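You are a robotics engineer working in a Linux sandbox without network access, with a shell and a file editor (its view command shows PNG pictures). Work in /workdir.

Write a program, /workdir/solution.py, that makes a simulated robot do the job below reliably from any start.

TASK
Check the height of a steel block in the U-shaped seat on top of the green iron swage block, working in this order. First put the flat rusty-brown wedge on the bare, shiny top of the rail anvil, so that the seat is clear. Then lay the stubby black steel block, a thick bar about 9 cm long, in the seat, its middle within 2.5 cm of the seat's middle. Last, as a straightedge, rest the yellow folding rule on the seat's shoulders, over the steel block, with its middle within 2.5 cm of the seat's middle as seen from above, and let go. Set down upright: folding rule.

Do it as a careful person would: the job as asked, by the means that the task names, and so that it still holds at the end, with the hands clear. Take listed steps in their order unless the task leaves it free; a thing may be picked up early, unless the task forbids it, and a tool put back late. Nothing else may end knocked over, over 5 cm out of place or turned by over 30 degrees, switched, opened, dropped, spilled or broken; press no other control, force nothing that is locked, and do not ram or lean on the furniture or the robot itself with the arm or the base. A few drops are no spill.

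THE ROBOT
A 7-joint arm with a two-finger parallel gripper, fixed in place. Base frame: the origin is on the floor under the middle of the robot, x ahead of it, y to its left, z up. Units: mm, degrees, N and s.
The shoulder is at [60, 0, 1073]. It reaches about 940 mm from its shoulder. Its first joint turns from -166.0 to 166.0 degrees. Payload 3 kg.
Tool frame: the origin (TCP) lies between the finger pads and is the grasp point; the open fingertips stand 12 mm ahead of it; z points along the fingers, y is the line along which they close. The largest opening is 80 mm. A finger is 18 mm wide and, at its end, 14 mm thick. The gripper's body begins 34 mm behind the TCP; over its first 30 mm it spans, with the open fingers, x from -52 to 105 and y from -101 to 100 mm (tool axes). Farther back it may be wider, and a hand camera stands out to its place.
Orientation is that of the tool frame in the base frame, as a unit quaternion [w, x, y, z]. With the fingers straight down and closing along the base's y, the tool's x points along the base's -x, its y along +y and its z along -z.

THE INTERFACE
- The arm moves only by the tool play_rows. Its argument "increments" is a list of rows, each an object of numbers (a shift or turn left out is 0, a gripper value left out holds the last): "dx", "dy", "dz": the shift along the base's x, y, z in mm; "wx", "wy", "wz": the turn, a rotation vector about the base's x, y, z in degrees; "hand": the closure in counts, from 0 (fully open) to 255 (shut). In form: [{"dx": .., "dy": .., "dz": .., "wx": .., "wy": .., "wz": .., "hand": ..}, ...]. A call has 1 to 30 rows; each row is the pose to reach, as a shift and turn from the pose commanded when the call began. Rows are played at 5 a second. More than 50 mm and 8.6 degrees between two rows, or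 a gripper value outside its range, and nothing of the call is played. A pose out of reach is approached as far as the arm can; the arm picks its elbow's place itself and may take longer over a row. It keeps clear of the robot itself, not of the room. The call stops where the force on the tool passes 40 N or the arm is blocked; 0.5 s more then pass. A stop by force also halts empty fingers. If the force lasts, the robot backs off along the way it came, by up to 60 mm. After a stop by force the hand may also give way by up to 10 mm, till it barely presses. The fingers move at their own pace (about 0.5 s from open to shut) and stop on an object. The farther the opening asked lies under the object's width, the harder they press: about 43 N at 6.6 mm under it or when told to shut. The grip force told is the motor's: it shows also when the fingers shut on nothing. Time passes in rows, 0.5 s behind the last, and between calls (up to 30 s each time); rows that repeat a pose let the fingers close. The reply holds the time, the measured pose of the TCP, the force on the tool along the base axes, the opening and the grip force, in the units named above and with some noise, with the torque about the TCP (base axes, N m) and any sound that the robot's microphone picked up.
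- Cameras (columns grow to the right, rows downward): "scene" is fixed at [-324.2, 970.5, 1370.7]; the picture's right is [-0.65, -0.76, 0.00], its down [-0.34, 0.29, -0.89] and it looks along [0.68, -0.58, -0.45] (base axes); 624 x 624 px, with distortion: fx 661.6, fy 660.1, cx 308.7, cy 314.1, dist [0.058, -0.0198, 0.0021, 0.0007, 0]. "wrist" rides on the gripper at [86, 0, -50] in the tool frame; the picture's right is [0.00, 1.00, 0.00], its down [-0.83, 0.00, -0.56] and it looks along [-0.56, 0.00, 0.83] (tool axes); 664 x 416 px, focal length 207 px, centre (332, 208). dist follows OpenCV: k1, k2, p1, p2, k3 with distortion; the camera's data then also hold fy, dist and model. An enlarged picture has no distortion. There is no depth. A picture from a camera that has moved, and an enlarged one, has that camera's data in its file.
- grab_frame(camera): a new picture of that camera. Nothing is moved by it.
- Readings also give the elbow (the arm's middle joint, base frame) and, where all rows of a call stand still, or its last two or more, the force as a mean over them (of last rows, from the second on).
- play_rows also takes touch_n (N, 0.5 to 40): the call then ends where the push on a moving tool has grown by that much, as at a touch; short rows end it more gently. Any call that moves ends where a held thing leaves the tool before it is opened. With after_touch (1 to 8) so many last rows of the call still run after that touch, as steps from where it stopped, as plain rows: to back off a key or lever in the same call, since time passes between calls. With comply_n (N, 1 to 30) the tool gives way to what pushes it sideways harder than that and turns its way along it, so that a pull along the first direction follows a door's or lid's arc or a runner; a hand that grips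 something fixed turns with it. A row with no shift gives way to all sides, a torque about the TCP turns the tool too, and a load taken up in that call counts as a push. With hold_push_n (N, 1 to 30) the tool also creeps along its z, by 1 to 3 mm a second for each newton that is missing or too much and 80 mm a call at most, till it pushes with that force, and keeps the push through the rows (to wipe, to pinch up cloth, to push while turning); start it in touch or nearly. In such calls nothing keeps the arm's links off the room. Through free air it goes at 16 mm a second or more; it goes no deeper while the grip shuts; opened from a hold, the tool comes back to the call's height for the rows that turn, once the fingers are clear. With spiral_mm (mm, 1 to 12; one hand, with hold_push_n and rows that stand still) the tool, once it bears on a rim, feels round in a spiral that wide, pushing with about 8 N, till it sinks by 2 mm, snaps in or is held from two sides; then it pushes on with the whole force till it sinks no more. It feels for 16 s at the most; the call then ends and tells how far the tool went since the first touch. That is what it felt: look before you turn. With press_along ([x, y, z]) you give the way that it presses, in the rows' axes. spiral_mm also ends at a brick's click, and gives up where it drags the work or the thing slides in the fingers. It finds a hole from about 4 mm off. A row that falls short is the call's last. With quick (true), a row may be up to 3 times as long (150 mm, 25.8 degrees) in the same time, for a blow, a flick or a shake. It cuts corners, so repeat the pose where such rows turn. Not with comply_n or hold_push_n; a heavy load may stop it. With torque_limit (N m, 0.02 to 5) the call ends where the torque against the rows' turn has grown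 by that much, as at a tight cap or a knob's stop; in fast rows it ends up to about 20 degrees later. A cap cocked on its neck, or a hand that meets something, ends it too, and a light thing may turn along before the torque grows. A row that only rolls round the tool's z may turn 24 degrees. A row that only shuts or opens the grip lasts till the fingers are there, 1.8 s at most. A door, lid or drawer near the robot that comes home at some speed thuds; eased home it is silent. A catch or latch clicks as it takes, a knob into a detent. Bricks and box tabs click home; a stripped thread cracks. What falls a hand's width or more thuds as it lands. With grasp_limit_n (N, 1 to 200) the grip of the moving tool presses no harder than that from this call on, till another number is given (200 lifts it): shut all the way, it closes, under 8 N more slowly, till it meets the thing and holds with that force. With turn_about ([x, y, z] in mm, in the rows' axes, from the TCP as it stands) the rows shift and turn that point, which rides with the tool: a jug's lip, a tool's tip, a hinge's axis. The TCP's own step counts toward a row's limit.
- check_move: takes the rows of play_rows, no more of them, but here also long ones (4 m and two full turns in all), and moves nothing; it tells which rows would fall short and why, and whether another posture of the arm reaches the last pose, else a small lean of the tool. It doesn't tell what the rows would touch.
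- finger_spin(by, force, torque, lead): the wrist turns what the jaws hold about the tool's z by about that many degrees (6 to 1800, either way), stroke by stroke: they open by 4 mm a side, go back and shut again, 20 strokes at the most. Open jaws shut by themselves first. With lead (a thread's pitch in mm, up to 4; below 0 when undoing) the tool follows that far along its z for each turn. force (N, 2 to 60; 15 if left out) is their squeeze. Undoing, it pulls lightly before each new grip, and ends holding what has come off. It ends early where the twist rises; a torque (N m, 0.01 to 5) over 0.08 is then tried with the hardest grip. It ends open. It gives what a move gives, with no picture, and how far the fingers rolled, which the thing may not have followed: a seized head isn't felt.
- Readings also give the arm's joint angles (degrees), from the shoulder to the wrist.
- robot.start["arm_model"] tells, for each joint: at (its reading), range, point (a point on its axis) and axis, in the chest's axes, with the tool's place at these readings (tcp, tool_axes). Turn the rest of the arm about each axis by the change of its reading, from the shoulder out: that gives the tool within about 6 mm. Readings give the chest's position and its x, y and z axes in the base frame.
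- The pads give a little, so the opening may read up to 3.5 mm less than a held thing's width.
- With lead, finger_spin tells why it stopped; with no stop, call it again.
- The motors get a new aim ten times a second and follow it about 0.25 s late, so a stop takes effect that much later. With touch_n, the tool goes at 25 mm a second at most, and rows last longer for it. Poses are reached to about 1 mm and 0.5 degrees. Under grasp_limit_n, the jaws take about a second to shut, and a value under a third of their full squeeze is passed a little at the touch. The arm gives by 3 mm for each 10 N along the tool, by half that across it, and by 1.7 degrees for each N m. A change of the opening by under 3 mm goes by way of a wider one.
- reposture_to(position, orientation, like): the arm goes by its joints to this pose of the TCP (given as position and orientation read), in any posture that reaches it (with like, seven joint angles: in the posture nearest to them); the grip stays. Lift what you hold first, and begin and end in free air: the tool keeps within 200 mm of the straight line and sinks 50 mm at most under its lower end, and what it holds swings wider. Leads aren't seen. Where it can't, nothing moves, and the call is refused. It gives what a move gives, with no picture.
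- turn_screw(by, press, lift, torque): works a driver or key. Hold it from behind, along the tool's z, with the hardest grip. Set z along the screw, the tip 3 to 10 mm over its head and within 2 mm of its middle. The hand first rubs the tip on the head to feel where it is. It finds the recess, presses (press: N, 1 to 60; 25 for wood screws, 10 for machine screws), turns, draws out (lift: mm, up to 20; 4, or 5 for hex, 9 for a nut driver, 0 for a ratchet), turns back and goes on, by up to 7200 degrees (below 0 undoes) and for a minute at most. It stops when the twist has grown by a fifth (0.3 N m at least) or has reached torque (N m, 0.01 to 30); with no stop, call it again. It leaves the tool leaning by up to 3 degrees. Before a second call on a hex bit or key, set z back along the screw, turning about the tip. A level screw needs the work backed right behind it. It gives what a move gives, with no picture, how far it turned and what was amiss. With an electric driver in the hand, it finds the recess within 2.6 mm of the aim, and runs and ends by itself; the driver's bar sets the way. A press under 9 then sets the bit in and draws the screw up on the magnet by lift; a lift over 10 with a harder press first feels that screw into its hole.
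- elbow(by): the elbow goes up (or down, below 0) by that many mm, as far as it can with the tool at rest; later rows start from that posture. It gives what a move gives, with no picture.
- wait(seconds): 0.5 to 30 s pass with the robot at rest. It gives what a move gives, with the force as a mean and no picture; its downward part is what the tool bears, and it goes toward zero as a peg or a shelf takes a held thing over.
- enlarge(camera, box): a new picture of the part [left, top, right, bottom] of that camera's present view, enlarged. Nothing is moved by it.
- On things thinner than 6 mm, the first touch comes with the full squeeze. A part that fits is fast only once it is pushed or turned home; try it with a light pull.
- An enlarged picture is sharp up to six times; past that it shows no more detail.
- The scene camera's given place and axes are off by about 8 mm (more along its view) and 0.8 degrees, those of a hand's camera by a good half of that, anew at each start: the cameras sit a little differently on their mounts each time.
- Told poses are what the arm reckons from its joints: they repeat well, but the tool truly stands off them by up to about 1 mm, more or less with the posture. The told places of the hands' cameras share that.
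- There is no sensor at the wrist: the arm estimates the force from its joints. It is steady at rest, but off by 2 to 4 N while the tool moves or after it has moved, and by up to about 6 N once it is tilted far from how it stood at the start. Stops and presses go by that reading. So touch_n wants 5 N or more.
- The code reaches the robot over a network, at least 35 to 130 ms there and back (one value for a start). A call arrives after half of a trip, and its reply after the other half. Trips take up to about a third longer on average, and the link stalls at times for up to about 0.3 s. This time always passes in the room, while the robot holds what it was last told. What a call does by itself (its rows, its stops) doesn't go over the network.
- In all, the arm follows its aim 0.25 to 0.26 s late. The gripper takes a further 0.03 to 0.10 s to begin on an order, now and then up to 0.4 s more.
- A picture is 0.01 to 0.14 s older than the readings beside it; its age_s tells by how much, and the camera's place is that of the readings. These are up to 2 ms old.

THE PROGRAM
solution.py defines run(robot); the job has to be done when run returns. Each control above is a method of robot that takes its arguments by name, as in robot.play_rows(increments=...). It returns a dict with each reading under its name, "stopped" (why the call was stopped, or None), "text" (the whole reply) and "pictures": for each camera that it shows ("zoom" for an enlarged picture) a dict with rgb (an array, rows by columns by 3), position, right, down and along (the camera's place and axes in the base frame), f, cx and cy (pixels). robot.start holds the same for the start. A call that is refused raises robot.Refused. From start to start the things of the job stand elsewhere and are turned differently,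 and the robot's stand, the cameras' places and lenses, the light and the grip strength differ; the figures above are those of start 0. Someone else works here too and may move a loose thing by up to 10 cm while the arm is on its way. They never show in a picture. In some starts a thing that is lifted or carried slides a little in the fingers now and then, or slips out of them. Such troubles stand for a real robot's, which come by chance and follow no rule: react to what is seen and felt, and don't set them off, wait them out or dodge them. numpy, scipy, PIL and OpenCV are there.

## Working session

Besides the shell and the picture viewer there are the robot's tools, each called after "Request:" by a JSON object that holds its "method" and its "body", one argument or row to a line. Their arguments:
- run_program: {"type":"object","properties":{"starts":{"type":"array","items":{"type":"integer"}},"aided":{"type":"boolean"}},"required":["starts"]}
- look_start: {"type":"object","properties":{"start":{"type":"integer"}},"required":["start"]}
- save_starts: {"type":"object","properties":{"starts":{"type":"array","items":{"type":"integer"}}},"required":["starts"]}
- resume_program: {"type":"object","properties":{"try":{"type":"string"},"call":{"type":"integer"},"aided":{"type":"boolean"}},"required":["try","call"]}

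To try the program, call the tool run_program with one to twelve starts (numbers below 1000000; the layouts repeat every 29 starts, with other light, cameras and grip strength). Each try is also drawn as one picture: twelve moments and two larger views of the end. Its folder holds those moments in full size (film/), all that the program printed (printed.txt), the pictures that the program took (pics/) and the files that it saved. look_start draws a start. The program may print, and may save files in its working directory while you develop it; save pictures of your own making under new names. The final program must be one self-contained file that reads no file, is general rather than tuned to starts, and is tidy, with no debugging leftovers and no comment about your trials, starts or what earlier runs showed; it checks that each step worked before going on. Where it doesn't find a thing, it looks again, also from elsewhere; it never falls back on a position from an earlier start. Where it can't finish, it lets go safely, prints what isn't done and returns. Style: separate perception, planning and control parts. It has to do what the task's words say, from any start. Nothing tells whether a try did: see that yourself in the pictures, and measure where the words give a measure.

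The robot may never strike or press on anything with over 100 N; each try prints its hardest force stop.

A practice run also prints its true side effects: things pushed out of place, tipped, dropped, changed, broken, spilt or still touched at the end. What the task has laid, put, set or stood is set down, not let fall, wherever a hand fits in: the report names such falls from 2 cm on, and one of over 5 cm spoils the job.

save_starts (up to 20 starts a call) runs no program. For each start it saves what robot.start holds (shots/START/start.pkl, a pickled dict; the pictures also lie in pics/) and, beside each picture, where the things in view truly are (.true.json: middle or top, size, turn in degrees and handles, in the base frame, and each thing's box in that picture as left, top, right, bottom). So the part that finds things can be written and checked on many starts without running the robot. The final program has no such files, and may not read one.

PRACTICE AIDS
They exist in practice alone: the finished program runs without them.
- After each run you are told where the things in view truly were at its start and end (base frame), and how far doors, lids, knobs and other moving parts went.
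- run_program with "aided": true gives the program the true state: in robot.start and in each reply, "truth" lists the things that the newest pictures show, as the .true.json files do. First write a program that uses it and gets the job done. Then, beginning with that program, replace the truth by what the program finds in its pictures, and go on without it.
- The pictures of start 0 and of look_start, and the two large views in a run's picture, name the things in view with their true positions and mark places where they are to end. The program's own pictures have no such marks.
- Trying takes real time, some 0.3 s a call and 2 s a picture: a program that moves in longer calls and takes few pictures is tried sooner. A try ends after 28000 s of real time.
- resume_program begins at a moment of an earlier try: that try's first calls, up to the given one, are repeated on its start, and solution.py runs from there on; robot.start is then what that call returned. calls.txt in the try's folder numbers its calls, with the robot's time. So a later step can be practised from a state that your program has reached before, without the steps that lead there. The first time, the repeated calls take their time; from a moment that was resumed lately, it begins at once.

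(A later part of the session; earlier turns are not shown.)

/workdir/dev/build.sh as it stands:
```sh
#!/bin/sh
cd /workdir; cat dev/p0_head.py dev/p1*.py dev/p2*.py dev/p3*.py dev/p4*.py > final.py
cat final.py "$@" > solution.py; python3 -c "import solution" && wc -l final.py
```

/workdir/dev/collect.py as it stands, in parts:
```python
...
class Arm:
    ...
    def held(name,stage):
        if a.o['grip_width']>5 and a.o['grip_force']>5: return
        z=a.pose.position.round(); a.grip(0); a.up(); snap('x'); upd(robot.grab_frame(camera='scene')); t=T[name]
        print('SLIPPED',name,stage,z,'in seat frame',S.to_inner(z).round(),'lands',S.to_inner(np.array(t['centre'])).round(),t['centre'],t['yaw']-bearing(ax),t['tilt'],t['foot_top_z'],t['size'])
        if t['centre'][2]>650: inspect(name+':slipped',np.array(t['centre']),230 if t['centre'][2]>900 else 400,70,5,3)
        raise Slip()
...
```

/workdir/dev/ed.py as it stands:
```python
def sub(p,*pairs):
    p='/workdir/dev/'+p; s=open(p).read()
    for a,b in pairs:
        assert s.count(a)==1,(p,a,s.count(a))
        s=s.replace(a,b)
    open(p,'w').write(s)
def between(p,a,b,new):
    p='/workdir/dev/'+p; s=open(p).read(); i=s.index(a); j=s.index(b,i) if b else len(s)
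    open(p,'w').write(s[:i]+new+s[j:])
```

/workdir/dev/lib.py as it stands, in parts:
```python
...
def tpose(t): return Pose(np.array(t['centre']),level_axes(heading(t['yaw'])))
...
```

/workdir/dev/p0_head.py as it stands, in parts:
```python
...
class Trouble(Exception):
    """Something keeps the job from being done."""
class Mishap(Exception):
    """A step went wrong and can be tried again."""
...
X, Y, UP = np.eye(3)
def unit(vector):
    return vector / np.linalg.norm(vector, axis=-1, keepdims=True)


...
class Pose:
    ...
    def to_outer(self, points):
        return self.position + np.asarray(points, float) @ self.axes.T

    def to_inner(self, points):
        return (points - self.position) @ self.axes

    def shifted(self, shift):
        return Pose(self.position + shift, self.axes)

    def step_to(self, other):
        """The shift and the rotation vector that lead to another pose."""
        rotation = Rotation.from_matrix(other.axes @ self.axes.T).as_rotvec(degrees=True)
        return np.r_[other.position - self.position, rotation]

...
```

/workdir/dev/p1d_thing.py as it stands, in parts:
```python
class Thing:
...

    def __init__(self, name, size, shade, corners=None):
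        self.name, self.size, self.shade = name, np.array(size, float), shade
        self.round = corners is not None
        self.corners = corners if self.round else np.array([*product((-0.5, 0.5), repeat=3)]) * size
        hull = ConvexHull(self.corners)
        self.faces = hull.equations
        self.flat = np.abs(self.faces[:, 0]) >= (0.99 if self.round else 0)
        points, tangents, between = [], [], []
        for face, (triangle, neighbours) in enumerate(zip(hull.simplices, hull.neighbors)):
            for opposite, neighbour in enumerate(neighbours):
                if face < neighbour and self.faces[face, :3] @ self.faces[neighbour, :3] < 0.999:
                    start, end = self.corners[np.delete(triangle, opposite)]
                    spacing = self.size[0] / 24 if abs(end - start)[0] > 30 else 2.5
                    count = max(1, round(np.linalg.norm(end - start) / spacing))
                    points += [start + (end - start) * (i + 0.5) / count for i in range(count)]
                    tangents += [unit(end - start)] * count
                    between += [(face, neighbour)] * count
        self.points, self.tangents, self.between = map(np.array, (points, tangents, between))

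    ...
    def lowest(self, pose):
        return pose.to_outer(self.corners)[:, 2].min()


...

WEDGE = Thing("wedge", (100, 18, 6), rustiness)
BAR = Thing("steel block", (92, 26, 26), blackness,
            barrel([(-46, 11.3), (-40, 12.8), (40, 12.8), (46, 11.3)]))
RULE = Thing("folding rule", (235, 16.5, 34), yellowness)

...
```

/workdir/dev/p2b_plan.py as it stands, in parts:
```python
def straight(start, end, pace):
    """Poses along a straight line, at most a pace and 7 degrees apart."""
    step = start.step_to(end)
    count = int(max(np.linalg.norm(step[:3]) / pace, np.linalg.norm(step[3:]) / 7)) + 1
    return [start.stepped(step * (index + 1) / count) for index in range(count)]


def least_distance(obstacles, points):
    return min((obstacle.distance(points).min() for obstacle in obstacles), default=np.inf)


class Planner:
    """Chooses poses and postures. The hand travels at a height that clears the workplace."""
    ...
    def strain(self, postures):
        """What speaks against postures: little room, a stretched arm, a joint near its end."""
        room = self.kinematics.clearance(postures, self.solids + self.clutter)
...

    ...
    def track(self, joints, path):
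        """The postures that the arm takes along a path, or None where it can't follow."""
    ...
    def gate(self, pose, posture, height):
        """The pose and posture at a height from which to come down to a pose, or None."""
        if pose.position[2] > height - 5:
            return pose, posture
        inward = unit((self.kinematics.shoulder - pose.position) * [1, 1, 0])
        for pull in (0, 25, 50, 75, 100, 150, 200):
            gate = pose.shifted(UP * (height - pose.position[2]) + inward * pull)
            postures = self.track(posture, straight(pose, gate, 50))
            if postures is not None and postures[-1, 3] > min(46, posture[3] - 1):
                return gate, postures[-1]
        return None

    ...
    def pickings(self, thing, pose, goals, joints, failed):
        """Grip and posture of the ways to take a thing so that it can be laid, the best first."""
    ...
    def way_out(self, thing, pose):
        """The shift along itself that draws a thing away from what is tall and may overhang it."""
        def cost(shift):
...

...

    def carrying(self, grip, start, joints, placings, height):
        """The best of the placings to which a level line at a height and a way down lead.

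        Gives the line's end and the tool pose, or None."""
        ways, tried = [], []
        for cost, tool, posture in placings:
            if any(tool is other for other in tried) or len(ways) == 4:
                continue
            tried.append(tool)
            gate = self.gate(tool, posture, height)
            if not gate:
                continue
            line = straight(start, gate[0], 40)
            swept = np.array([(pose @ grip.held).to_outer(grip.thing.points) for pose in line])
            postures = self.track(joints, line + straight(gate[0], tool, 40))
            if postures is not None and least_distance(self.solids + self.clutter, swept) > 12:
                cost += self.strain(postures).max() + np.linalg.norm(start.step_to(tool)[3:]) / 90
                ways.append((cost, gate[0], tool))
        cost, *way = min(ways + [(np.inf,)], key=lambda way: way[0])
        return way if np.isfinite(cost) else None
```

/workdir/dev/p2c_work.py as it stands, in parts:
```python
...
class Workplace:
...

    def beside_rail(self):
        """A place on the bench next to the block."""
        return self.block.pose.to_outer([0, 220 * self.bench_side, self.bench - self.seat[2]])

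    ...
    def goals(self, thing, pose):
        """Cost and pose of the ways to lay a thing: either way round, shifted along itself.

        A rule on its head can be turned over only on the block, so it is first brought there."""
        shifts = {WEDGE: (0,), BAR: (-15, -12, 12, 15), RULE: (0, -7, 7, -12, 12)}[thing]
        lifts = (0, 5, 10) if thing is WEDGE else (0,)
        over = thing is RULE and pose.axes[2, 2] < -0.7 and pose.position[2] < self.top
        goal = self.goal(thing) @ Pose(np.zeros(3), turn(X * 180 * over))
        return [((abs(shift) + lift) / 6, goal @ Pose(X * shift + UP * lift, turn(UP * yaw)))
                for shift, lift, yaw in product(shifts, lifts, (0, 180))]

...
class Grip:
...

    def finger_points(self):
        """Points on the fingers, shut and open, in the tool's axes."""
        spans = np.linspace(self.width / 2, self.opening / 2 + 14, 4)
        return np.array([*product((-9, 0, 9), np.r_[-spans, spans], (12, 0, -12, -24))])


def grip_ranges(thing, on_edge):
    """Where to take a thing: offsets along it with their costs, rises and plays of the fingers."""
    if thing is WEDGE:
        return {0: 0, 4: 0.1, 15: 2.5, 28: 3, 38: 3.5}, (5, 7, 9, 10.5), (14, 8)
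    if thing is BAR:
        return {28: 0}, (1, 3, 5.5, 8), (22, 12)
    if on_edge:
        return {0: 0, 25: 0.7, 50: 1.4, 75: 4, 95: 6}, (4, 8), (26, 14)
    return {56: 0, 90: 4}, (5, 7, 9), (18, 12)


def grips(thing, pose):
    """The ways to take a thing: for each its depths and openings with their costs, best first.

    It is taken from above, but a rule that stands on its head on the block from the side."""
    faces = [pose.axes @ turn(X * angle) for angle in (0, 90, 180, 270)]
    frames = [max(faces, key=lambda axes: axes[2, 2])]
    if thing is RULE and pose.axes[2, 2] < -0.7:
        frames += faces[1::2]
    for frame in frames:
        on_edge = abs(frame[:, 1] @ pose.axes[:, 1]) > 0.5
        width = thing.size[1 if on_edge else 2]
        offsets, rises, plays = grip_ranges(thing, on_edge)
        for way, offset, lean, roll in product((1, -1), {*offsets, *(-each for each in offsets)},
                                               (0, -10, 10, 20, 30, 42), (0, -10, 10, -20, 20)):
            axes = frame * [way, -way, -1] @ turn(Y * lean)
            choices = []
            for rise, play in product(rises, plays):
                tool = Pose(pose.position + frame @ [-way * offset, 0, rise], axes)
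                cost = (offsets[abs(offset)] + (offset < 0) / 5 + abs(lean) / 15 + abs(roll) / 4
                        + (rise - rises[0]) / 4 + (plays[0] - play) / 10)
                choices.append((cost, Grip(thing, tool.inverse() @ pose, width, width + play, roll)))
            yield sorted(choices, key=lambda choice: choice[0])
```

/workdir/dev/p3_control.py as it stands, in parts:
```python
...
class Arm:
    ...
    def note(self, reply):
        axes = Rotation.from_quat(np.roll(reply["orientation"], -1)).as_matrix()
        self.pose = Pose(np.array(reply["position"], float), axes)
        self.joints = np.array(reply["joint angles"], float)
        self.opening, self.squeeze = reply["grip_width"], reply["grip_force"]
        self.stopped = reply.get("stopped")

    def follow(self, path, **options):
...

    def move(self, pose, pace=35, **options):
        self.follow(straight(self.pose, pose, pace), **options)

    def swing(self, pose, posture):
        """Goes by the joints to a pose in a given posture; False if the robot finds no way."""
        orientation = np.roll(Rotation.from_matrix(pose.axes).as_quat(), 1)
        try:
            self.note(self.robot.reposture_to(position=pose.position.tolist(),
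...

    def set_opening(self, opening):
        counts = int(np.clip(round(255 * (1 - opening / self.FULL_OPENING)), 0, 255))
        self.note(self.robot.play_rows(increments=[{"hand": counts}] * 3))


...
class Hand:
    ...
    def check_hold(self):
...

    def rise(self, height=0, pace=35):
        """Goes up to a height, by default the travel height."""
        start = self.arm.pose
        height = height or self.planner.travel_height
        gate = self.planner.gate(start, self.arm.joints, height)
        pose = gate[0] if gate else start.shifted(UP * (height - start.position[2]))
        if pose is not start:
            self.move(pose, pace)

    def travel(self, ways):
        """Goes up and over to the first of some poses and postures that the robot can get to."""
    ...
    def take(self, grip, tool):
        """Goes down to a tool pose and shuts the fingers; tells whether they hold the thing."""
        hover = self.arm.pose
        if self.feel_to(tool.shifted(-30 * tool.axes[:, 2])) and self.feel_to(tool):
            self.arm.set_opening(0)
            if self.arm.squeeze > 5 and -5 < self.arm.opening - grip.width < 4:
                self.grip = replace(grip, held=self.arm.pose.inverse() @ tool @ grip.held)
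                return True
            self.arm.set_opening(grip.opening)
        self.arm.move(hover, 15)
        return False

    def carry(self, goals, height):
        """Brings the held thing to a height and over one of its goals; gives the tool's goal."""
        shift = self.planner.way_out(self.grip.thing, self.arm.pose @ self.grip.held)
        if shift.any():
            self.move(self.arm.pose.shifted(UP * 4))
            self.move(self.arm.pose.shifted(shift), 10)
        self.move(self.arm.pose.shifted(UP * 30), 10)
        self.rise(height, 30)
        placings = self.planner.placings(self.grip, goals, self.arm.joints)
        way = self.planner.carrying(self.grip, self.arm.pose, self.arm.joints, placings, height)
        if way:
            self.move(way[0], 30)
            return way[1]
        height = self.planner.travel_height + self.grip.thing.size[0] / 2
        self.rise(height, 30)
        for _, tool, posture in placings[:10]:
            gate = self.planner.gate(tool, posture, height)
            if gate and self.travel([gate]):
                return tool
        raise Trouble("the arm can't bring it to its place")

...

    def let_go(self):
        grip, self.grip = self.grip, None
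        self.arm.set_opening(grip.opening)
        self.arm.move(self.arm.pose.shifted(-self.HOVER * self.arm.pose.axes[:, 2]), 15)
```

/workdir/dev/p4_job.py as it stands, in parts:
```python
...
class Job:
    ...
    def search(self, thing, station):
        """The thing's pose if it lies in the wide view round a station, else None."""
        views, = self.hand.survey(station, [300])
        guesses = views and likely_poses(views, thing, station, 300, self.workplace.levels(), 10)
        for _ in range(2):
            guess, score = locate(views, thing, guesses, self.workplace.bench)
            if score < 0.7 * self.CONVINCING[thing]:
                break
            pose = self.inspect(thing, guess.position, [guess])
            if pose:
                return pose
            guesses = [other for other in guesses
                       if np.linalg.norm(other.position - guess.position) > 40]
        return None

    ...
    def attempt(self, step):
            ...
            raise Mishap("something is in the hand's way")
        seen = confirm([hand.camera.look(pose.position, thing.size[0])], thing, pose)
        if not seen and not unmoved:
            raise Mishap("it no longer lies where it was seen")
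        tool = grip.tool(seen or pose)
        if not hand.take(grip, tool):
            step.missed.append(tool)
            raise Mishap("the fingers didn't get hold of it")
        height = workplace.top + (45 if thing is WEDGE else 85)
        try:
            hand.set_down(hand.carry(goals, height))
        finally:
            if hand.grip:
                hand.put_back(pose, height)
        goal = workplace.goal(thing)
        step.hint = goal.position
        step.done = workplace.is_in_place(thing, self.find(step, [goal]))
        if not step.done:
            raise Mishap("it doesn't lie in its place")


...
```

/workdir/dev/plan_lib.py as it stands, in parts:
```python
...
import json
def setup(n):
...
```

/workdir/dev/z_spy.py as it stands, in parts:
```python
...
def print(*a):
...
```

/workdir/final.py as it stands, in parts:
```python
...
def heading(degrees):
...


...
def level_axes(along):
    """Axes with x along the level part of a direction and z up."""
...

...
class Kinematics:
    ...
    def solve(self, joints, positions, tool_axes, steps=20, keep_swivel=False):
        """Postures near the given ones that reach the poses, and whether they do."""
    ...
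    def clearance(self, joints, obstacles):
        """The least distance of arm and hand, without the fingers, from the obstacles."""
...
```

Request:
{"method": "resume_program", "body": {
  "try": "017_start101",
  "call": 65,
  "aided": true
}}

```text
start 101: the program ran to its end; ended at 94 s after 8 calls; force stops 0; side effects: rusty wedge was dropped, not set down; rusty wedge was let fall 18 cm into its place; picture: runs/019_start101/film.png
truly, at the start (base frame, mm): rusty wedge middle [585.0, 195.0, 1019.0], turned 90.0 degrees; anvil face top [736.0, 354.0, 845.0], turned 47.0 degrees; stubby steel bar middle [770.0, 46.0, 718.0], turned 90.0 degrees; swage groove top [584.0, 195.0, 985.0], turned 47.0 degrees; folding rule middle [770.0, -300.0, 722.0], turned 90.0 degrees; swage block middle [570.0, 179.0, 931.0], turned 47.0 degrees
truly, at the end (base frame, mm): rusty wedge middle [661.0, 255.0, 885.0], turned 143.0 degrees; anvil face top [736.0, 354.0, 845.0], turned 47.0 degrees; stubby steel bar middle [770.0, 46.0, 718.0], turned 90.0 degrees; swage groove top [584.0, 195.0, 985.0], turned 47.0 degrees; folding rule middle [770.0, -300.0, 722.0], turned 90.0 degrees; swage block middle [570.0, 179.0, 931.0], turned 47.0 degrees; chain link middle [710.0, 182.0, 724.0], turned to 0.0 degrees (shut 0.0, open 80.0); chain link middle [688.0, 163.0, 724.0], turned to -3.7 degrees (shut 0.0, open 80.0); chain link middle [667.0, 144.0, 724.0], turned to -0.8 degrees (shut 0.0, open 80.0); chain link middle [645.0, 125.0, 724.0], turned to 2.0 degrees (shut 0.0, open 80.0); chain link middle [623.0, 106.0, 725.0], turned to -5.0 degrees (shut 0.0, open 80.0); chain link middle [597.0, 87.0, 728.0], turned to 2.5 degrees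 (shut 0.0, open 80.0); chain link middle [572.0, 66.0, 733.0], turned to 1.7 degrees (shut 0.0, open 80.0); chain link middle [543.0, 50.0, 738.0], turned to -1.0 degrees (shut 0.0, open 80.0); chain link middle [511.0, 39.0, 742.0], turned to 5.3 degrees (shut 0.0, open 80.0); chain link middle [485.0, 43.0, 752.0], turned to 2.0 degrees (shut 0.0, open 80.0)
truly, parts that move: chain link turns from 0 (shut) to 80 (open) degrees: 2 at the start, 2 to 2 on the way, 2 at the end; chain link turns from 0 (shut) to 80 (open) degrees: -5 at the start, -5 to -5 on the way, -5 at the end; chain link turns from 0 (shut) to 80 (open) degrees: -0.8 at the start, -0.8 to -0.8 on the way, -0.8 at the end; chain link turns from 0 (shut) to 80 (open) degrees: 2.5 at the start, 2.5 to 2.5 on the way, 2.5 at the end; chain link turns from 0 (shut) to 80 (open) degrees: -3.7 at the start, -3.7 to -3.7 on the way, -3.7 at the end; chain link turns from 0 (shut) to 80 (open) degrees: 1.7 at the start, 1.7 to 1.7 on the way, 1.7 at the end; chain link turns from 0 (shut) to 80 (open) degrees: -1 at the start, -1 to -1 on the way, -1 at the end; chain link turns from 0 (shut) to 80 (open) degrees: 0 at the start, 0 to 0 on the way, 0 at the end
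[585.5, 188.9, 1024.2] None [-0.7, -0.7, 6.5]
[585.0, 189.0, 1022.3] 16.6 6.3 [([585.0, 195.0, 1020.0], 2)]
87.9 [585.5, 189.0, 1052.2] 16.6 6.5 None [([585.0, 195.0, 1050.0], 2)]
89.0 [585.1, 189.1, 1062.3] 16.6 6.1 None [([585.0, 195.0, 1060.0], 2)]
92.6 [682.4, 286.1, 1061.8] 0.0 4.5 stopped in row 15: the held thing left the tool; the commanded pose is now the measured one [([661.0, 255.0, 885.0], 1)]
```

```bash
cd /workdir && cat > dev/e.py <<'EOF'
exec(open('/workdir/dev/ed.py').read())
sub('p1d_thing.py',('def __init__(self, name, size, shade, corners=None):\n        self.name, self.size, self.shade = name, np.array(size, float), shade\n',
 'def __init__(self, name, size, weight, shade, corners=None):\n        self.name, self.size, self.weight, self.shade = name, np.array(size, float), weight, shade\n'),
 ('(100, 18, 6), rust','(100, 18, 6), 0.9, rust'),('(92, 26, 26), black','(92, 26, 26), 3.8, black'),('(235, 16.5, 34), yell','(235, 16.5, 34), 1.0, yell'))
sub('p2c_work.py',('''    def finger_points(self):
        """Points on the fingers, shut and open, in the tool's axes."""
''','''    def squeeze(self):
        """A force that is ample for the weight and its lever; more would fling a slipping thing."""
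        return self.thing.weight * (10 + float(np.linalg.norm(self.held.position[:2])) / 2.5)

    def finger_points(self):
        """Points on the fingers, shut and open, in the tool's axes."""
'''),
('return {0: 0, 4: 0.1, 15: 2.5, 28: 3, 38: 3.5}, (5, 7, 9, 10.5), (14, 8)','return {0: 0, 3: 0.05, 6: 0.1, 28: 4, 38: 4}, (3, 4.5, 6, 7.5, 9, 10.5), (14, 8)'),
('return {0: 0, 25: 0.7, 50: 1.4, 75: 4, 95: 6}, (4, 8), (26, 14)','return {0: 0, 25: 0.7, 50: 1.4, 75: 4, 95: 6}, (3, 8), (26, 14)'),
('(0, -10, 10, 20, 30, 42)','(0, -10, 10, 20, 30, 45, 60)'),
('''        return self.block.pose.to_outer([0, 220 * self.bench_side, self.bench - self.seat[2]])''',
 '''        return self.block.pose.to_outer([30, 230 * self.bench_side, self.bench - self.seat[2]])'''),
('"""A place on the bench next to the block."""','"""A place on the bench next to the block, clear of the plate and of the bench\'s edge."""'))
between('p2b_plan.py','    def carrying(',None,'''    def routes(self, grip, start, tool, posture, workplace):
        """The corners of ways from a start to over a tool pose, those with the least fall first.

        From the bench a thing is carried low to the side of the block and lifted only there."""
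        hang = start.position[2] - grip.thing.lowest(start @ grip.held)
        side = Pose(workplace.beside_rail() + UP * (hang + 65), start.axes)
        end = tool.shifted(UP * 45)
        heights = (end.position[2], workplace.top + hang + 22, workplace.top + hang + 65)
        for height in sorted({max(height, start.position[2]) for height in heights}):
            gate = self.gate(tool, posture, height)
            if not gate:
                continue
            leads = [[start.at_height(height)]]
            if start.position[2] < side.position[2] < height:
                leads.insert(0, [start.at_height(side.position[2]), side,
                                 Pose(side.position, tool.axes).at_height(height)])
            for lead in leads:
                for share in (0.3, 0.6) if height > end.position[2] + 50 else ():
                    knee = lead[-1].position + share * (gate[0].position - lead[-1].position)
                    yield [*lead, Pose(knee, tool.axes), end]
                yield [*lead, gate[0]]

    def carrying(self, grip, start, joints, placings, workplace):
        """The path to over the best placing to which a free route leads, and its tool pose."""
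        ways, tried = [], []
        for cost, tool, posture in placings:
            if any(tool is other for other in tried) or len(ways) == 4 or len(tried) == 12:
                continue
            tried.append(tool)
            for rank, corners in enumerate(self.routes(grip, start, tool, posture, workplace)):
                lift = straight(start, corners[0], 30)
                path = [pose for leg in zip(corners, corners[1:]) for pose in straight(*leg, 30)]
                swept = np.array([pose.to_outer(grip.load_points()) for pose in path])
                if least_distance(self.solids + self.clutter, swept) < 12:
                    continue
                postures = self.track(joints, lift + path + straight(path[-1], tool, 40))
                if postures is not None and self.has_room(postures[len(lift):]):
                    cost += (self.strain(postures).max() + rank / 2
                             + np.linalg.norm(start.step_to(tool)[3:]) / 90)
                    ways.append((cost, lift + path, tool))
                    break
        cost, *way = min(ways + [(np.inf,)], key=lambda way: way[0])
        return way if np.isfinite(cost) else None

    def has_room(self, postures):
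        """Whether the arm keeps well clear of everything, or as clear as it is at the ends."""
        room = self.kinematics.clearance(postures, self.solids + self.clutter)
        return room.min() > min(25, room[0] - 2, room[-1] - 2)


''')
sub('p2c_work.py',('''        return np.array([*product((-9, 0, 9), np.r_[-spans, spans], (12, 0, -12, -24))])
''','''        return np.array([*product((-9, 0, 9), np.r_[-spans, spans], (12, 0, -12, -24))])

    def load_points(self):
        """Points on the fingers and on the held thing, in the tool's axes."""
        return np.vstack([self.finger_points(), self.held.to_outer(self.thing.points)])
'''))
sub('p0_head.py',('''    def step_to(self''','''    def at_height(self, height):
        return self.shifted(UP * (height - self.position[2]))

    def step_to(self'''))
sub('p2b_plan.py',('pose.shifted(UP * (height - pose.position[2]) + inward * pull)','pose.at_height(height).shifted(inward * pull)'))
sub('p3_control.py',('start.shifted(UP * (height - start.position[2]))','start.at_height(height)'),
('''    def set_opening(self, opening):
        counts = int(np.clip(round(255 * (1 - opening / self.FULL_OPENING)), 0, 255))
        self.note(self.robot.play_rows(increments=[{"hand": counts}] * 3))
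''','''    def set_opening(self, opening, squeeze=200):
        counts = int(np.clip(round(255 * (1 - opening / self.FULL_OPENING)), 0, 255))
        self.note(self.robot.play_rows(increments=[{"hand": counts}] * 3, grasp_limit_n=squeeze))
'''),
('''    def move(self, pose, pace=35, **options):
        """A straight move through free air."""
        self.arm.move(pose, pace, **options)
        self.check_hold()
        if self.arm.stopped or np.linalg.norm(self.arm.pose.position - pose.position) > 12:
            raise Mishap(f"the arm fell short ({self.arm.stopped or 'out of reach'})")
''','''    def follow(self, path):
        """A move through free air."""
        self.arm.follow(path)
        self.check_hold()
        if self.arm.stopped or np.linalg.norm(self.arm.pose.position - path[-1].position) > 12:
            raise Mishap(f"the arm fell short ({self.arm.stopped or 'out of reach'})")

    def move(self, pose, pace=35):
        self.follow(straight(self.arm.pose, pose, pace))
'''),
('''            self.arm.set_opening(0)
            if self.arm.squeeze > 5 and''','''            self.arm.set_opening(0, grip.squeeze())
            if self.arm.squeeze > 3 and'''))
between('p3_control.py','    def carry(self','    def let_go','''    def carry(self, goals, workplace):
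        """Brings the held thing over one of its goals; gives the tool's pose for laying it."""
        arm, planner, grip = self.arm, self.planner, self.grip
        shift = planner.way_out(grip.thing, arm.pose @ grip.held)
        if shift.any():
            self.move(arm.pose.shifted(UP * 4))
            self.move(arm.pose.shifted(shift), 10)
        placings = planner.placings(grip, goals, arm.joints)
        lifted = arm.pose.shifted(UP * 20)
        joints = planner.kinematics.solve([arm.joints], lifted.position, lifted.axes)[0][0]
        way = planner.carrying(grip, lifted, joints, placings, workplace)
        self.move(lifted, 10)
        if way:
            self.follow(way[0])
            return way[1]
        height = planner.travel_height + grip.thing.size[0] / 2
        self.rise(height, 30)
        for _, tool, posture in placings[:10]:
            gate = planner.gate(tool, posture, height)
            if gate and self.travel([gate]):
                return tool
        raise Trouble("the arm can't bring it to its place")

    def set_down(self, tool):
        """Lowers the held thing till it bears, harder if it has swivelled, and lets go."""
        if self.arm.pose.position[2] > tool.position[2] + 60:
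            self.move(tool.shifted(UP * 45), 25)
        for force in (self.TOUCH, 2 * self.TOUCH):
            self.arm.move(tool.shifted(-UP * 12), 3, touch_n=force)
            self.check_hold()
            if self.arm.pose.position[2] < tool.position[2] + 5:
                break
        self.let_go()

    def put_back(self, pose, workplace):
        """Sets the held thing down where it was taken, or else on what is under the hand."""
        try:
            self.set_down(self.carry([(0, pose)], workplace))
        except (Mishap, Trouble):
            if self.grip:
                self.arm.move(self.arm.pose.shifted(-UP * 500), 5, touch_n=self.TOUCH)
                self.let_go()

''')
sub('p4_job.py',('''        height = workplace.top + (45 if thing is WEDGE else 85)
''',''),('hand.carry(goals, height)','hand.carry(goals, workplace)'),('hand.put_back(pose, height)','hand.put_back(pose, workplace)'),
('score < 0.7 * self','score < 0.62 * self'))
EOF
python3 dev/e.py; dev/build.sh dev/z_spy.py; cat > dev/mc.py <<'EOF'
exec(open('/workdir/dev/plan_lib.py').read())
def first(p,pose,picks):
    for grip,posture in picks:
        tool=grip.tool(pose); hover=tool.shifted(-70*tool.axes[:,2])
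        ps=p.track(posture,straight(tool,hover,35))
        if ps is not None and p.gate(hover,ps[-1],p.travel_height): return grip,posture
_routes=Planner.routes
def plan(n,th,pose,w,p,st,verbose=True):
    t=time.time(); goals=w.goals(th,pose); g=first(p,pose,p.pickings(th,pose,goals,np.array(st['joint angles']),[]))
    if not g:
        if verbose: print(n,th.name[:5],'NONE')
        return
    grip,q=g; start=grip.tool(pose).shifted(UP*20); q=p.kinematics.solve([q],start.position,start.axes)[0][0]; t1=time.time()
    way=p.carrying(grip,start,q,p.placings(grip,goals,q),w)
    s=''
    if way:
        P=np.array([w.block.pose.to_inner(x.position) for x in [start]+way[0]]); d=unit(np.diff(P,axis=0)+1e-9); k=[0]+[i+1 for i in range(len(d)-1) if d[i]@d[i+1]<0.995]+[len(P)-1]
        s=' '.join(str(P[i].round().astype(int)).replace('  ',' ') for i in k)+' rows %d'%len(P)
    if verbose: print(n,th.name[:5],grip.held.position.round(1),'lean',int(np.degrees(np.arcsin(abs(grip.held.axes[2,0])))+.5),'roll',grip.roll,int(grip.opening),'%.1f+%.1fs'%(t1-t,time.time()-t1),s or 'SWING')
    return grip,way
if __name__=='__main__' and sys.argv[1:]:
  for n in map(int,sys.argv[1:]):
    st,T,w,p=setup(n)
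    for th,k in ((WEDGE,'rusty wedge'),(BAR,'stubby steel bar'),(RULE,'folding rule')): plan(n,th,tpose(T[k]),w,p,st)
EOF
python3 dev/mc.py 0 2 3 5 9 11 12 14 15
```

```text
1548 final.py
0 wedge [0. 0. 9.] lean 0 roll 0 32 1.3+0.1s [ 1 1 63] [ 1 1 63] [132  0 63] [220  0 -78] rows 28
0 steel [-28.   0.   1.] lean 0 roll 0 48 0.3+0.1s [  0 -256 -246] [  0 -256 -201] [ 30 -230 -201] [ 30 -230  59] [ 0 -40 59] rows 21
0 foldi [0. 0. 3.] lean 0 roll 0 42 0.9+0.2s [-231 -474 -240] [-231 -474 -195] [ 30 -230 -195] [ 30 -230  72] [-3 0 72] rows 43
2 wedge [0. 0. 9.] lean 0 roll 0 32 1.2+0.3s [ 0 0 63] [ 0 0 63] [132  0 63] [220  0 -78] rows 15
2 steel [-28.   0.   1.] lean 0 roll 0 48 0.3+0.1s [ -1 -256 -246] [ -1 -256 -201] [ 30 -230 -201] [ 30 -230  59] [ 0 -40 59] rows 21
2 foldi [48.7  0.  11.6] lean 10 roll 0 42 0.9+0.2s [-195 -440 -240] [-195 -440  72] [47 0 72] rows 29
3 wedge [0. 0. 9.] lean 0 roll 0 32 1.3+0.4s [ 1 1 63] [ 1 1 63] [132  0 63] [220  0 -78] rows 15
3 steel [-28.   0.   1.] lean 0 roll 0 48 0.4+0.1s [  0 -256 -246] [  0 -256 -201] [ 30 -230 -201] [ 30 -230  59] [ 0 -40 59] rows 21
3 foldi [46.   0.  19.9] lean 20 roll 0 42 1.1+0.4s [-195 -440 -240] [-195 -440  72] [47 0 72] rows 29
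5 wedge [0. 0. 9.] lean 0 roll 0 32 1.2+0.1s [ 0 1 63] [ 0 1 63] [132  0 63] [220  0 -78] rows 28
5 steel [-28.   0.   1.] lean 0 roll 0 48 0.3+0.1s [ -1 -256 -246] [ -1 -256 -201] [ 30 -230 -201] [ 30 -230  59] [ 0 -40 59] rows 21
5 foldi [48.7  0.  11.6] lean 10 roll 0 42 0.9+0.2s [-195 -440 -240] [-195 -440  72] [47 0 72] rows 29
9 wedge [0. 0. 9.] lean 0 roll 0 32 1.3+0.1s [ 0 0 63] [ 0 0 63] [132  0 63] [220  0 -78] rows 28
9 steel [-28.  -0.   1.] lean 0 roll 0 48 0.4+0.1s [  0 -256 -246] [  0 -256 -201] [ 30 -230 -201] [ 30 -230  59] [ 0 -40 59] rows 21
9 foldi [0. 0. 3.] lean 0 roll 0 42 1.1+0.3s [-230 -476 -240] [-230 -476 -195] [ 30 -230 -195] [ 30 -230  72] [-3 0 72] rows 32
11 wedge [0. 0. 9.] lean 0 roll 0 32 1.1+0.1s [ 1 1 63] [ 1 1 63] [132  0 63] [220  0 -78] rows 15
11 steel [28.  0.  1.] lean 0 roll 0 48 0.3+0.3s [ -1 -255 -246] [ -1 -255 -201] [ 30 -230 -201] [ 30 -230  59] [ 0 -40 59] rows 21
11 foldi [0. 0. 3.] lean 0 roll 0 42 0.9+0.3s [-232 -474 -240] [-232 -474 -195] [ 30 -230 -195] [ 30 -230  72] [-3 0 72] rows 43
12 wedge [0. 0. 9.] lean 0 roll 0 32 1.2+0.3s [ 1 1 63] [ 1 1 63] [132  0 63] [220  0 -78] rows 15
12 steel [28.  0.  1.] lean 0 roll 0 48 0.3+0.3s [ -1 -255 -246] [ -1 -255 -201] [ 30 -230 -201] [ 30 -230  59] [ 0 -40 59] rows 21
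12 foldi [0. 0. 3.] lean 0 roll 0 42 0.9+0.2s [-232 -474 -240] [-232 -474 -195] [ 30 -230 -195] [ 30 -230  72] [-3 0 72] rows 43
14 wedge [0. 0. 9.] lean 0 roll 0 32 1.3+0.1s [ 1 -1 63] [ 1 -1 63] [132  0 63] [220  0 -78] rows 28
14 steel [-28.   0.   1.] lean 0 roll 0 48 0.4+0.1s [  1 -257 -246] [  1 -257 -201] [ 30 -230 -201] [ 30 -230  59] [ 0 -40 59] rows 21
14 foldi [0. 0. 3.] lean 0 roll 0 42 1.1+0.1s [-229 -477 -240] [-229 -477 -195] [ 30 -230 -195] [ 30 -230  72] [-3 0 72] rows 32
15 wedge [0. 0. 9.] lean 0 roll 0 32 1.2+0.1s [ 0 0 63] [ 0 0 63] [132  0 63] [220  0 -78] rows 15
15 steel [-28.   0.   1.] lean 0 roll 0 48 0.3+0.1s [ -1 -256 -246] [ -1 -256 -201] [ 30 -230 -201] [ 30 -230  59] [ 0 -40 59] rows 21
15 foldi [46.   0.  19.9] lean 20 roll 0 42 0.9+0.2s [-196 -440 -240] [-196 -440  72] [47 0 72] rows 29
```

```bash
cd /workdir && cat > dev/e.py <<'EOF'
exec(open('/workdir/dev/ed.py').read())
sub('p2c_work.py',('''    def beside_rail(self):''','''    def beside_rail(self, distance=230):'''),('[30, 230 * self.bench_side','[30, distance * self.bench_side'),
('lifts = (0, 5, 10) if','lifts = (0, 4, 8) if'),('[((abs(shift) + lift) / 6, goal','[(abs(shift) / 6 + lift / 40, goal'),
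('(rise - rises[0]) / 4 +','(rise - rises[0]) / 3 +'))
between('p2b_plan.py','        side = Pose(workplace','                for share in','''        sides = [workplace.beside_rail(distance) + UP * (hang + 65) for distance in (230, 300)]
        end = tool.shifted(UP * 45)
        heights = (end.position[2], workplace.top + hang + 22, workplace.top + hang + 65)
        for height in sorted({max(height, start.position[2]) for height in heights}):
            gate = self.gate(tool, posture, height)
            if not gate:
                continue
            leads = [[start.at_height(side[2]), Pose(side, axes),
                      Pose(side, tool.axes).at_height(height)]
                     for side in sides for axes in (start.axes, tool.axes)
                     if start.position[2] < side[2] < height]
            for lead in leads + [[start.at_height(height)]]:
''')
sub('p2b_plan.py',('rank / 2','rank / 3'))
EOF
python3 dev/e.py;  python3 dev/mc.py 0 2 3 5 12 15 | grep -v steel
```

```text
0 wedge [-6.  0.  6.] lean 0 roll 0 32 1.2+0.1s [-3 -3 60] [-3 -3 60] [134 -1 60] [226  0 -78] rows 28
0 foldi [0. 0. 3.] lean 0 roll 0 42 0.8+0.2s [-231 -474 -240] [-231 -474 -195] [ 30 -230 -195] [ 30 -230  72] [-3 0 72] rows 43
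2 wedge [-6.  0.  6.] lean 0 roll 0 32 1.0+0.2s [-4 -4 60] [-4 -4 60] [127 -2 60] [214  0 -78] rows 15
2 foldi [48.7  0.  11.6] lean 10 roll 0 42 0.8+0.3s [-195 -440 -240] [-195 -440 -195] [ 30 -300 -195] [ 30 -300  72] [47 0 72] rows 32
3 wedge [-6.  0.  6.] lean 0 roll 0 32 1.2+0.2s [-3 -3 60] [-3 -3 60] [127 -1 60] [214  0 -78] rows 15
3 foldi [46.   0.  19.9] lean 20 roll 0 42 1.0+0.8s [-195 -440 -240] [-195 -440  72] [47 0 72] rows 29
5 wedge [-6.  0.  6.] lean 0 roll 0 32 1.0+0.1s [-4 -3 60] [-4 -3 60] [134 -1 60] [226  0 -78] rows 28
5 foldi [48.7  0.  11.6] lean 10 roll 0 42 0.8+0.4s [-195 -440 -240] [-195 -440  72] [47 0 72] rows 29
12 wedge [-6.  0.  6.] lean 0 roll 0 32 1.0+0.2s [-4 -3 60] [-4 -3 60] [127 -1 60] [214  0 -78] rows 15
12 foldi [0. 0. 3.] lean 0 roll 0 42 0.8+0.2s [-232 -474 -240] [-232 -474 -195] [ 30 -230 -195] [ 30 -230  72] [-3 0 72] rows 43
15 wedge [-6.  0.  6.] lean 0 roll 0 32 1.0+0.1s [-4 -4 60] [-4 -4 60] [127 -2 60] [214  0 -78] rows 15
15 foldi [46.   0.  19.9] lean 20 roll 0 42 0.8+0.4s [-196 -440 -240] [-196 -440  72] [47 0 72] rows 29
```

```bash
cd /workdir && cat > dev/t1.py <<'EOF'
import sys; sys.argv=sys.argv[:1]
exec(open('/workdir/dev/mc.py').read())
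for n in (3,5):
    st,T,w,p=setup(n); pose=tpose(T['folding rule']); goals=w.goals(RULE,pose)
    grip,q=first(p,pose,p.pickings(RULE,pose,goals,np.array(st['joint angles']),[]))
    start=grip.tool(pose).shifted(UP*20); q=p.kinematics.solve([q],start.position,start.axes)[0][0]
    c,tool,post=p.placings(grip,goals,q)[0]; print(n,q.round(),post.round(),start.step_to(tool)[3:])
    for corners in list(p.routes(grip,start,tool,post,w))[:5]:
        path=[x for leg in zip([start]+corners,corners) for x in straight(*leg,30)]
        k=len(path)
        while p.track(q,path[:k]) is None: k-=1
        Q=p.track(q,path[:k])
        print(len(path),k,Q[-1].round(),[int(p.kinematics.clearance(Q,[s]).min()) for s in p.solids],p.kinematics.clearance(Q,p.solids)[[0,-1]])
EOF
python3 dev/t1.py
```

```text
3 [ -76.   73.    0.   52.  -24.   47. -105.] [-37.   7.   0. 113. -13.  76. -34.] [  0.    0.  -43.4]
30 30 [-40.   6.   3. 111. -13.  79. -34.] [-31, 73, 112, 62, 96] [62.1 78.8]
30 30 [-40.   6.   3. 111. -13.  79. -34.] [11, 97, 111, 62, 92] [62.1 78.8]
31 18 [-53.  52.  -2.  49. -16.  87. -64.] [10, 104, 145, 62, 92] [ 62.1 105.9]
31 17 [-53.  58.  -3.  43. -14.  90. -55.] [25, 151, 143, 62, 37] [62.1 81. ]
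28 28 [-49.   6.  12. 111. -14.  79. -33.] [71, 164, 195, 62, 96] [62.1 78.8]
5 [  24.   72.    0.   53.  -12.   52. -104.] [ 63.  16.   0. 102.  -5.  72. -27.] [ -0.   -0.  -43.4]
30 30 [ 62.  15.   1. 100.  -5.  75. -27.] [-3, 97, 117, 68, 98] [68.9 78.2]
30 30 [ 62.  15.   1. 100.  -5.  75. -27.] [10, 97, 114, 68, 98] [68.9 78.2]
31 16 [ 44.  60.  -2.  43.  -8.  80. -66.] [26, 134, 153, 68, 132] [ 68.9 126. ]
31 10 [ 43.  74.  -4.  40.  -5.  72. -53.] [42, 167, 155, 68, 126] [68.9 42.6]
28 28 [ 55.  15.   9. 100.  -7.  75. -25.] [74, 199, 229, 68, 98] [68.9 78.2]
```

```bash
cd /workdir && cat > dev/e.py <<'EOF'
exec(open('/workdir/dev/ed.py').read())
sub('p2c_work.py',('''    def beside_rail(self, distance=230):''','''    def beside_rail(self):'''),('[30, distance * self.bench_side','[30, 230 * self.bench_side'))
sub('p2b_plan.py',('''        sides = [workplace.beside_rail(distance) + UP * (hang + 65) for distance in (230, 300)]
''','''        side = workplace.beside_rail() + UP * (hang + 65)
'''),('''Pose(side, axes),''','''Pose(side + UP * slope, axes),'''),
('''for side in sides for axes in (start.axes, tool.axes)
                     if start.position[2] < side[2] < height]''','''for slope in (0, 60, 120) for axes in (start.axes, tool.axes)
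                     if start.position[2] < side[2] < height - slope]'''),('rank / 3','rank / 4'))
EOF
python3 dev/e.py;  python3 dev/mc.py 0 1 2 3 4 5 6 7 8 9 10 11 12 13 14 15 16 17 18 19 | grep  fold; cat > dev/t1.py <<'EOF'
import sys; sys.argv=sys.argv[:1]
exec(open('/workdir/dev/mc.py').read())
for n in (0,3,12,14):
    st,T,w,p=setup(n); B=w.block.pose
    for pos,yaw in (((0,-16,3),90),((0,8,3),90),((105,0,-100),95),((90,0,-100),20),((-125,0,-104),60),((160,0,-137),50),((200,-90,-268),80),((200,-90,-268),50),((100,-100,-268),20),((150,-200,-277),0)):
        print(pos,yaw,end=' ');plan(n,WEDGE,B@Pose(np.array(pos,float),level_axes(heading(yaw))),w,p,st)
EOF
python3 dev/t1.py | cut -c1-170
```

```text
0 foldi [0. 0. 3.] lean 0 roll 0 42 0.8+0.2s [-231 -474 -240] [-231 -474 -195] [ 30 -230 -195] [ 30 -230  72] [-3 0 72] rows 43
1 foldi [0. 0. 3.] lean 0 roll 0 42 0.8+0.2s [-231 -474 -240] [-231 -474 -195] [ 30 -230 -195] [ 30 -230  72] [-3 0 72] rows 43
2 foldi [48.7  0.  11.6] lean 10 roll 0 42 0.8+0.4s [-195 -440 -240] [-195 -440 -195] [ 30 -230 -135] [ 30 -230  72] [47 0 72] rows 29
3 foldi [46.   0.  19.9] lean 20 roll 0 42 1.0+1.0s [-195 -440 -240] [-195 -440 -195] [ 30 -230 -135] [ 30 -230  72] [47 0 72] rows 29
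4 foldi [0. 0. 3.] lean 0 roll 0 42 0.8+0.2s [-230 -476 -240] [-230 -476 -195] [ 30 -230 -195] [ 30 -230  72] [-3 0 72] rows 43
5 foldi [48.7  0.  11.6] lean 10 roll 0 42 0.9+0.4s [-195 -440 -240] [-195 -440 -195] [ 30 -230 -135] [ 30 -230  72] [47 0 72] rows 29
6 foldi [0. 0. 3.] lean 0 roll 0 42 0.8+0.2s [-231 -474 -240] [-231 -474 -195] [ 30 -230 -195] [ 30 -230  72] [-3 0 72] rows 43
7 foldi [48.7  0.  11.6] lean 10 roll 0 42 0.8+0.5s [-195 -440 -240] [-195 -440 -195] [ 30 -230 -135] [ 30 -230  72] [47 0 72] rows 29
8 foldi [48.7  0.  11.6] lean 10 roll 0 42 0.8+0.4s [-195 -440 -240] [-195 -440 -195] [ 30 -230 -135] [ 30 -230  72] [47 0 72] rows 29
9 foldi [0. 0. 3.] lean 0 roll 0 42 1.1+0.8s [-230 -476 -240] [-230 -476 -195] [ 30 -230 -195] [ 30 -230  72] [-3 0 72] rows 32
10 foldi [0. 0. 3.] lean 0 roll 0 42 0.9+0.7s [-231 -475 -240] [-231 -475 -195] [ 30 -230 -195] [ 30 -230  72] [-3 0 72] rows 32
11 foldi [0. 0. 3.] lean 0 roll 0 42 0.9+0.5s [-232 -474 -240] [-232 -474 -195] [ 30 -230 -195] [ 30 -230  72] [-3 0 72] rows 43
12 foldi [0. 0. 3.] lean 0 roll 0 42 0.8+0.2s [-232 -474 -240] [-232 -474 -195] [ 30 -230 -195] [ 30 -230  72] [-3 0 72] rows 43
13 foldi [0. 0. 3.] lean 0 roll 0 42 0.8+0.2s [-230 -476 -240] [-230 -476 -195] [ 30 -230 -195] [ 30 -230  72] [-3 0 72] rows 43
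14 foldi [0. 0. 3.] lean 0 roll 0 42 1.0+0.1s [-229 -477 -240] [-229 -477 -195] [ 30 -230 -195] [ 30 -230  72] [-3 0 72] rows 32
15 foldi [46.   0.  19.9] lean 20 roll 0 42 0.8+0.5s [-196 -440 -240] [-196 -440  72] [47 0 72] rows 29
16 foldi [0. 0. 3.] lean 0 roll 0 42 0.8+0.2s [-232 -474 -240] [-232 -474 -195] [ 30 -230 -195] [ 30 -230  72] [-3 0 72] rows 43
17 foldi [0. 0. 3.] lean 0 roll 0 42 0.8+0.2s [-230 -476 -240] [-230 -476 -195] [ 30 -230 -195] [ 30 -230  72] [-3 0 72] rows 43
18 foldi [46.   0.  19.9] lean 20 roll 0 42 0.8+0.5s [-196 -440 -240] [-196 -440  72] [47 0 72] rows 29
19 foldi [46.   0.  19.9] lean 20 roll 0 42 0.8+0.5s [-196 -440 -240] [-196 -440  72] [47 0 72] rows 29
(0, -16, 3) 90 0 wedge [38.  0.  3.] lean 0 roll 0 32 1.4+0.1s [ 0 -54 26] [ 0 -54 58] [140 -18 58] [258  0 -81] rows 23
(0, 8, 3) 90 0 wedge [38.  0.  3.] lean 0 roll 0 32 1.3+0.1s [ 0 46 26] [ 0 46 58] [140 22 58] [258  0 -81] rows 23
(105, 0, -100) 95 0 wedge [19.7  0.  21.8] lean 30 roll 0 32 1.6+0.1s SWING
(90, 0, -100) 20 0 wedge [-38.   0.   9.] lean 0 roll 0 32 1.5+0.2s [126 13 -71] [126 13 -71] [258  0 -71] rows 7
(-125, 0, -104) 60 0 wedge [38.  0.  9.] lean 0 roll 0 32 2.9+0.2s [-144 -33 -75] [-144 -33  64] [234  6 64] rows 24
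(160, 0, -137) 50 0 wedge [ 3.   0.  10.5] lean 0 roll 0 32 1.3+0.1s [ 162  2 -106] [162  2 -74] [217  0 -74] rows 22
(200, -90, -268) 80 0 wedge [ 3.  -0.  10.5] lean 0 roll 0 32 1.1+0.4s [ 201 -87 -238] [201 -87 -74] [217  0 -74] rows 22
(200, -90, -268) 50 0 wedge [-28.    0.   10.5] lean 0 roll 0 32 1.1+2.9s SWING
(100, -100, -268) 20 0 wedge NONE
(150, -200, -277) 0 0 wedge [-6.   0.  10.5] lean 0 roll 0 32 1.2+0.1s [ 144 -200 -246] [ 144 -200 -202] [ 30 -230 -202] [ 30 -230 -74] [214  0 -74] rows 22
(0, -16, 3) 90 3 wedge [38.  0.  3.] lean 0 roll 0 32 1.4+0.1s [ 0 -54 26] [ 0 -54 58] [155 -22 58] [258  0 -81] rows 22
(0, 8, 3) 90 3 wedge [38.  0.  3.] lean 0 roll 0 32 1.3+0.1s [ 0 46 26] [ 0 46 58] [155 18 58] [258  0 -81] rows 22
(105, 0, -100) 95 3 wedge [33.7 -0.  18.6] lean 20 roll 0 32 1.5+0.1s [108 -38 -74] [108 -38 -74] [258  0 -74] rows 15
(90, 0, -100) 20 3 wedge [-38.   0.   9.] lean 0 roll 0 32 1.9+0.2s [126 13 -71] [126 13 64] [143  9 64] [182  0 -75] rows 34
(-125, 0, -104) 60 3 wedge [36.1  0.  14. ] lean 10 roll 0 32 1.3+0.2s [-144 -33 -76] [-144 -33  62] [258  0 62] rows 24
(160, 0, -137) 50 3 wedge [ 3.   0.  10.5] lean 0 roll 0 32 1.3+0.1s [ 162  2 -106] [162  2 -74] [223  0 -74] rows 11
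(200, -90, -268) 80 3 wedge [ 0.   0.  10.5] lean 0 roll 0 32 1.2+0.5s [ 200 -90 -238] [200 -90 -74] [220  0 -74] rows 22
(200, -90, -268) 50 3 wedge [-38.    0.   10.5] lean 0 roll 0 32 1.1+3.5s [ 176 -119 -238] [ 176 -119 -74] [182  0 -74] rows 15
(100, -100, -268) 20 3 wedge [32.1  0.  22.9] lean 20 roll 10 32 1.1+0.1s [ 65 -115 -238] [ 65 -115 -200] [ 30 -230 -200] [ 30 -230 -74] [258  0 -74] rows 42
(150, -200, -277) 0 3 wedge NONE
(0, -16, 3) 90 12 wedge [38.  0.  3.] lean 0 roll 0 32 1.5+0.1s [ 0 -54 26] [ 0 -54 58] [155 -22 58] [258  0 -81] rows 22
(0, 8, 3) 90 12 wedge [38.  0.  3.] lean 0 roll 0 32 1.3+0.1s [ 0 46 26] [ 0 46 58] [155 18 58] [258  0 -81] rows 22
(105, 0, -100) 95 12 wedge [33.7 -0.  18.6] lean 20 roll 0 32 1.5+0.1s [108 -38 -74] [108 -38 -74] [258  0 -74] rows 15
(90, 0, -100) 20 12 wedge [-38.  -0.   9.] lean 0 roll 0 32 1.5+0.1s SWING
(-125, 0, -104) 60 12 wedge [36.1  0.  14. ] lean 10 roll 0 32 1.2+0.2s [-144 -33 -76] [-144 -33  62] [258  0 62] rows 24
(160, 0, -137) 50 12 wedge [ 3.  -0.  10.5] lean 0 roll 0 32 1.3+0.1s [ 162  2 -106] [162  2 -74] [217  0 -74] rows 22
(200, -90, -268) 80 12 wedge [ 0.   0.  10.5] lean 0 roll 0 32 1.3+0.5s [ 200 -90 -238] [200 -90 -74] [220  0 -74] rows 22
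(200, -90, -268) 50 12 wedge [-38.    0.   10.5] lean 0 roll 0 32 1.2+0.5s [ 176 -119 -238] [ 176 -119 -74] [258  0 -74] rows 26
(100, -100, -268) 20 12 wedge [32.1  0.  22.9] lean 20 roll 10 32 1.2+1.7s SWING
(150, -200, -277) 0 12 wedge [ 0.   0.  10.5] lean 0 roll 0 32 1.3+0.4s [ 150 -200 -246] [ 150 -200 -202] [ 30 -230 -202] [ 30 -230 -74] [220  0 -74] rows 23
(0, -16, 3) 90 14 wedge [28.  0.  3.] lean 0 roll 0 32 1.5+0.1s [ 0 -44 26] [ 0 -44 58] [135 -13 58] [248  0 -81] rows 22
(0, 8, 3) 90 14 wedge [28.  0.  3.] lean 0 roll 0 32 1.3+0.1s [ 0 36 26] [ 0 36 58] [135 19 58] [248  0 -81] rows 23
(105, 0, -100) 95 14 wedge [19.7  0.  21.8] lean 30 roll 0 32 1.6+0.1s SWING
(90, 0, -100) 20 14 wedge [-38.  -0.   9.] lean 0 roll 0 32 1.5+0.2s [126 13 -71] [126 13 -71] [234  8 -71] rows 6
(-125, 0, -104) 60 14 wedge [38. -0.  9.] lean 0 roll 0 32 3.2+0.2s [-144 -33 -75] [-144 -33  64] [234  8 64] rows 24
(160, 0, -137) 50 14 wedge [ 3.  -0.  10.5] lean 0 roll 0 32 1.3+0.1s [ 162  2 -106] [162  2 -74] [217  0 -74] rows 22
(200, -90, -268) 80 14 wedge [ 3.  -0.  10.5] lean 0 roll 0 32 1.2+3.0s [ 201 -87 -238] [ 201 -87 -202] [ 30 -230 -142] [ 30 -230 -74] [223  0 -74] rows 34
(200, -90, -268) 50 14 wedge NONE
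(100, -100, -268) 20 14 wedge NONE
(150, -200, -277) 0 14 wedge [28.  -0.  10.5] lean 0 roll 0 32 1.2+1.7s [ 122 -200 -246] [ 122 -200 -202] [ 30 -230 -202] [ 30 -230 -74] [192  0 -74] rows 22
```

```bash
cd /workdir && cat > dev/t1.py <<'EOF'
import sys; sys.argv=sys.argv[:1]
exec(open('/workdir/dev/mc.py').read())
for n in (15,):
    st,T,w,p=setup(n); pose=tpose(T['folding rule']); goals=w.goals(RULE,pose)
    grip,q=first(p,pose,p.pickings(RULE,pose,goals,np.array(st['joint angles']),[]))
    start=grip.tool(pose).shifted(UP*20); q=p.kinematics.solve([q],start.position,start.axes)[0][0]
    c,tool,post=p.placings(grip,goals,q)[0]; print(n,q.round(),post.round(),start.step_to(tool)[3:])
    for corners in list(p.routes(grip,start,tool,post,w))[:7]:
        path=[x for leg in zip([start]+corners,corners) for x in straight(*leg,30)]
        k=len(path)
        while p.track(q,path[:k]) is None: k-=1
        Q=p.track(q,path[:k])
        print(len(path),k,Q[-1].round(),[int(p.kinematics.clearance(Q,[s]).min()) for s in p.solids],p.kinematics.clearance(Q,p.solids)[[0,-1]])
EOF
python3 dev/t1.py
```

```text
15 [  22.   77.    0.   45.  -23.   53. -100.] [ 60.  19.   0.  96. -10.  82. -28.] [ -0.   -0.  -43.4]
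30 21 [ 46.  51.  -2.  47. -14.  95. -51.] [-29, 76, 112, 62, 130] [ 62.1 119. ]
30 21 [ 46.  54.  -2.  41. -13.  99. -47.] [-4, 97, 111, 62, 84] [ 62.1 121.2]
28 19 [ 46.  50.  -1.  48. -15.  94. -52.] [-7, 116, 170, 62, 145] [ 62.1 118.5]
28 19 [ 46.  54.  -1.  41. -13.  99. -47.] [37, 114, 168, 62, 107] [ 62.1 121.3]
29 20 [ 46.  50.  -1.  46. -15.  96. -52.] [29, 152, 196, 62, 144] [ 62.1 122.9]
27 18 [ 46.  54.  -1.  41. -13.  99. -47.] [71, 149, 196, 62, 125] [ 62.1 121.4]
28 28 [ 52.  18.  10.  94. -13.  85. -27.] [71, 160, 196, 62, 96] [62.1 78.8]
```

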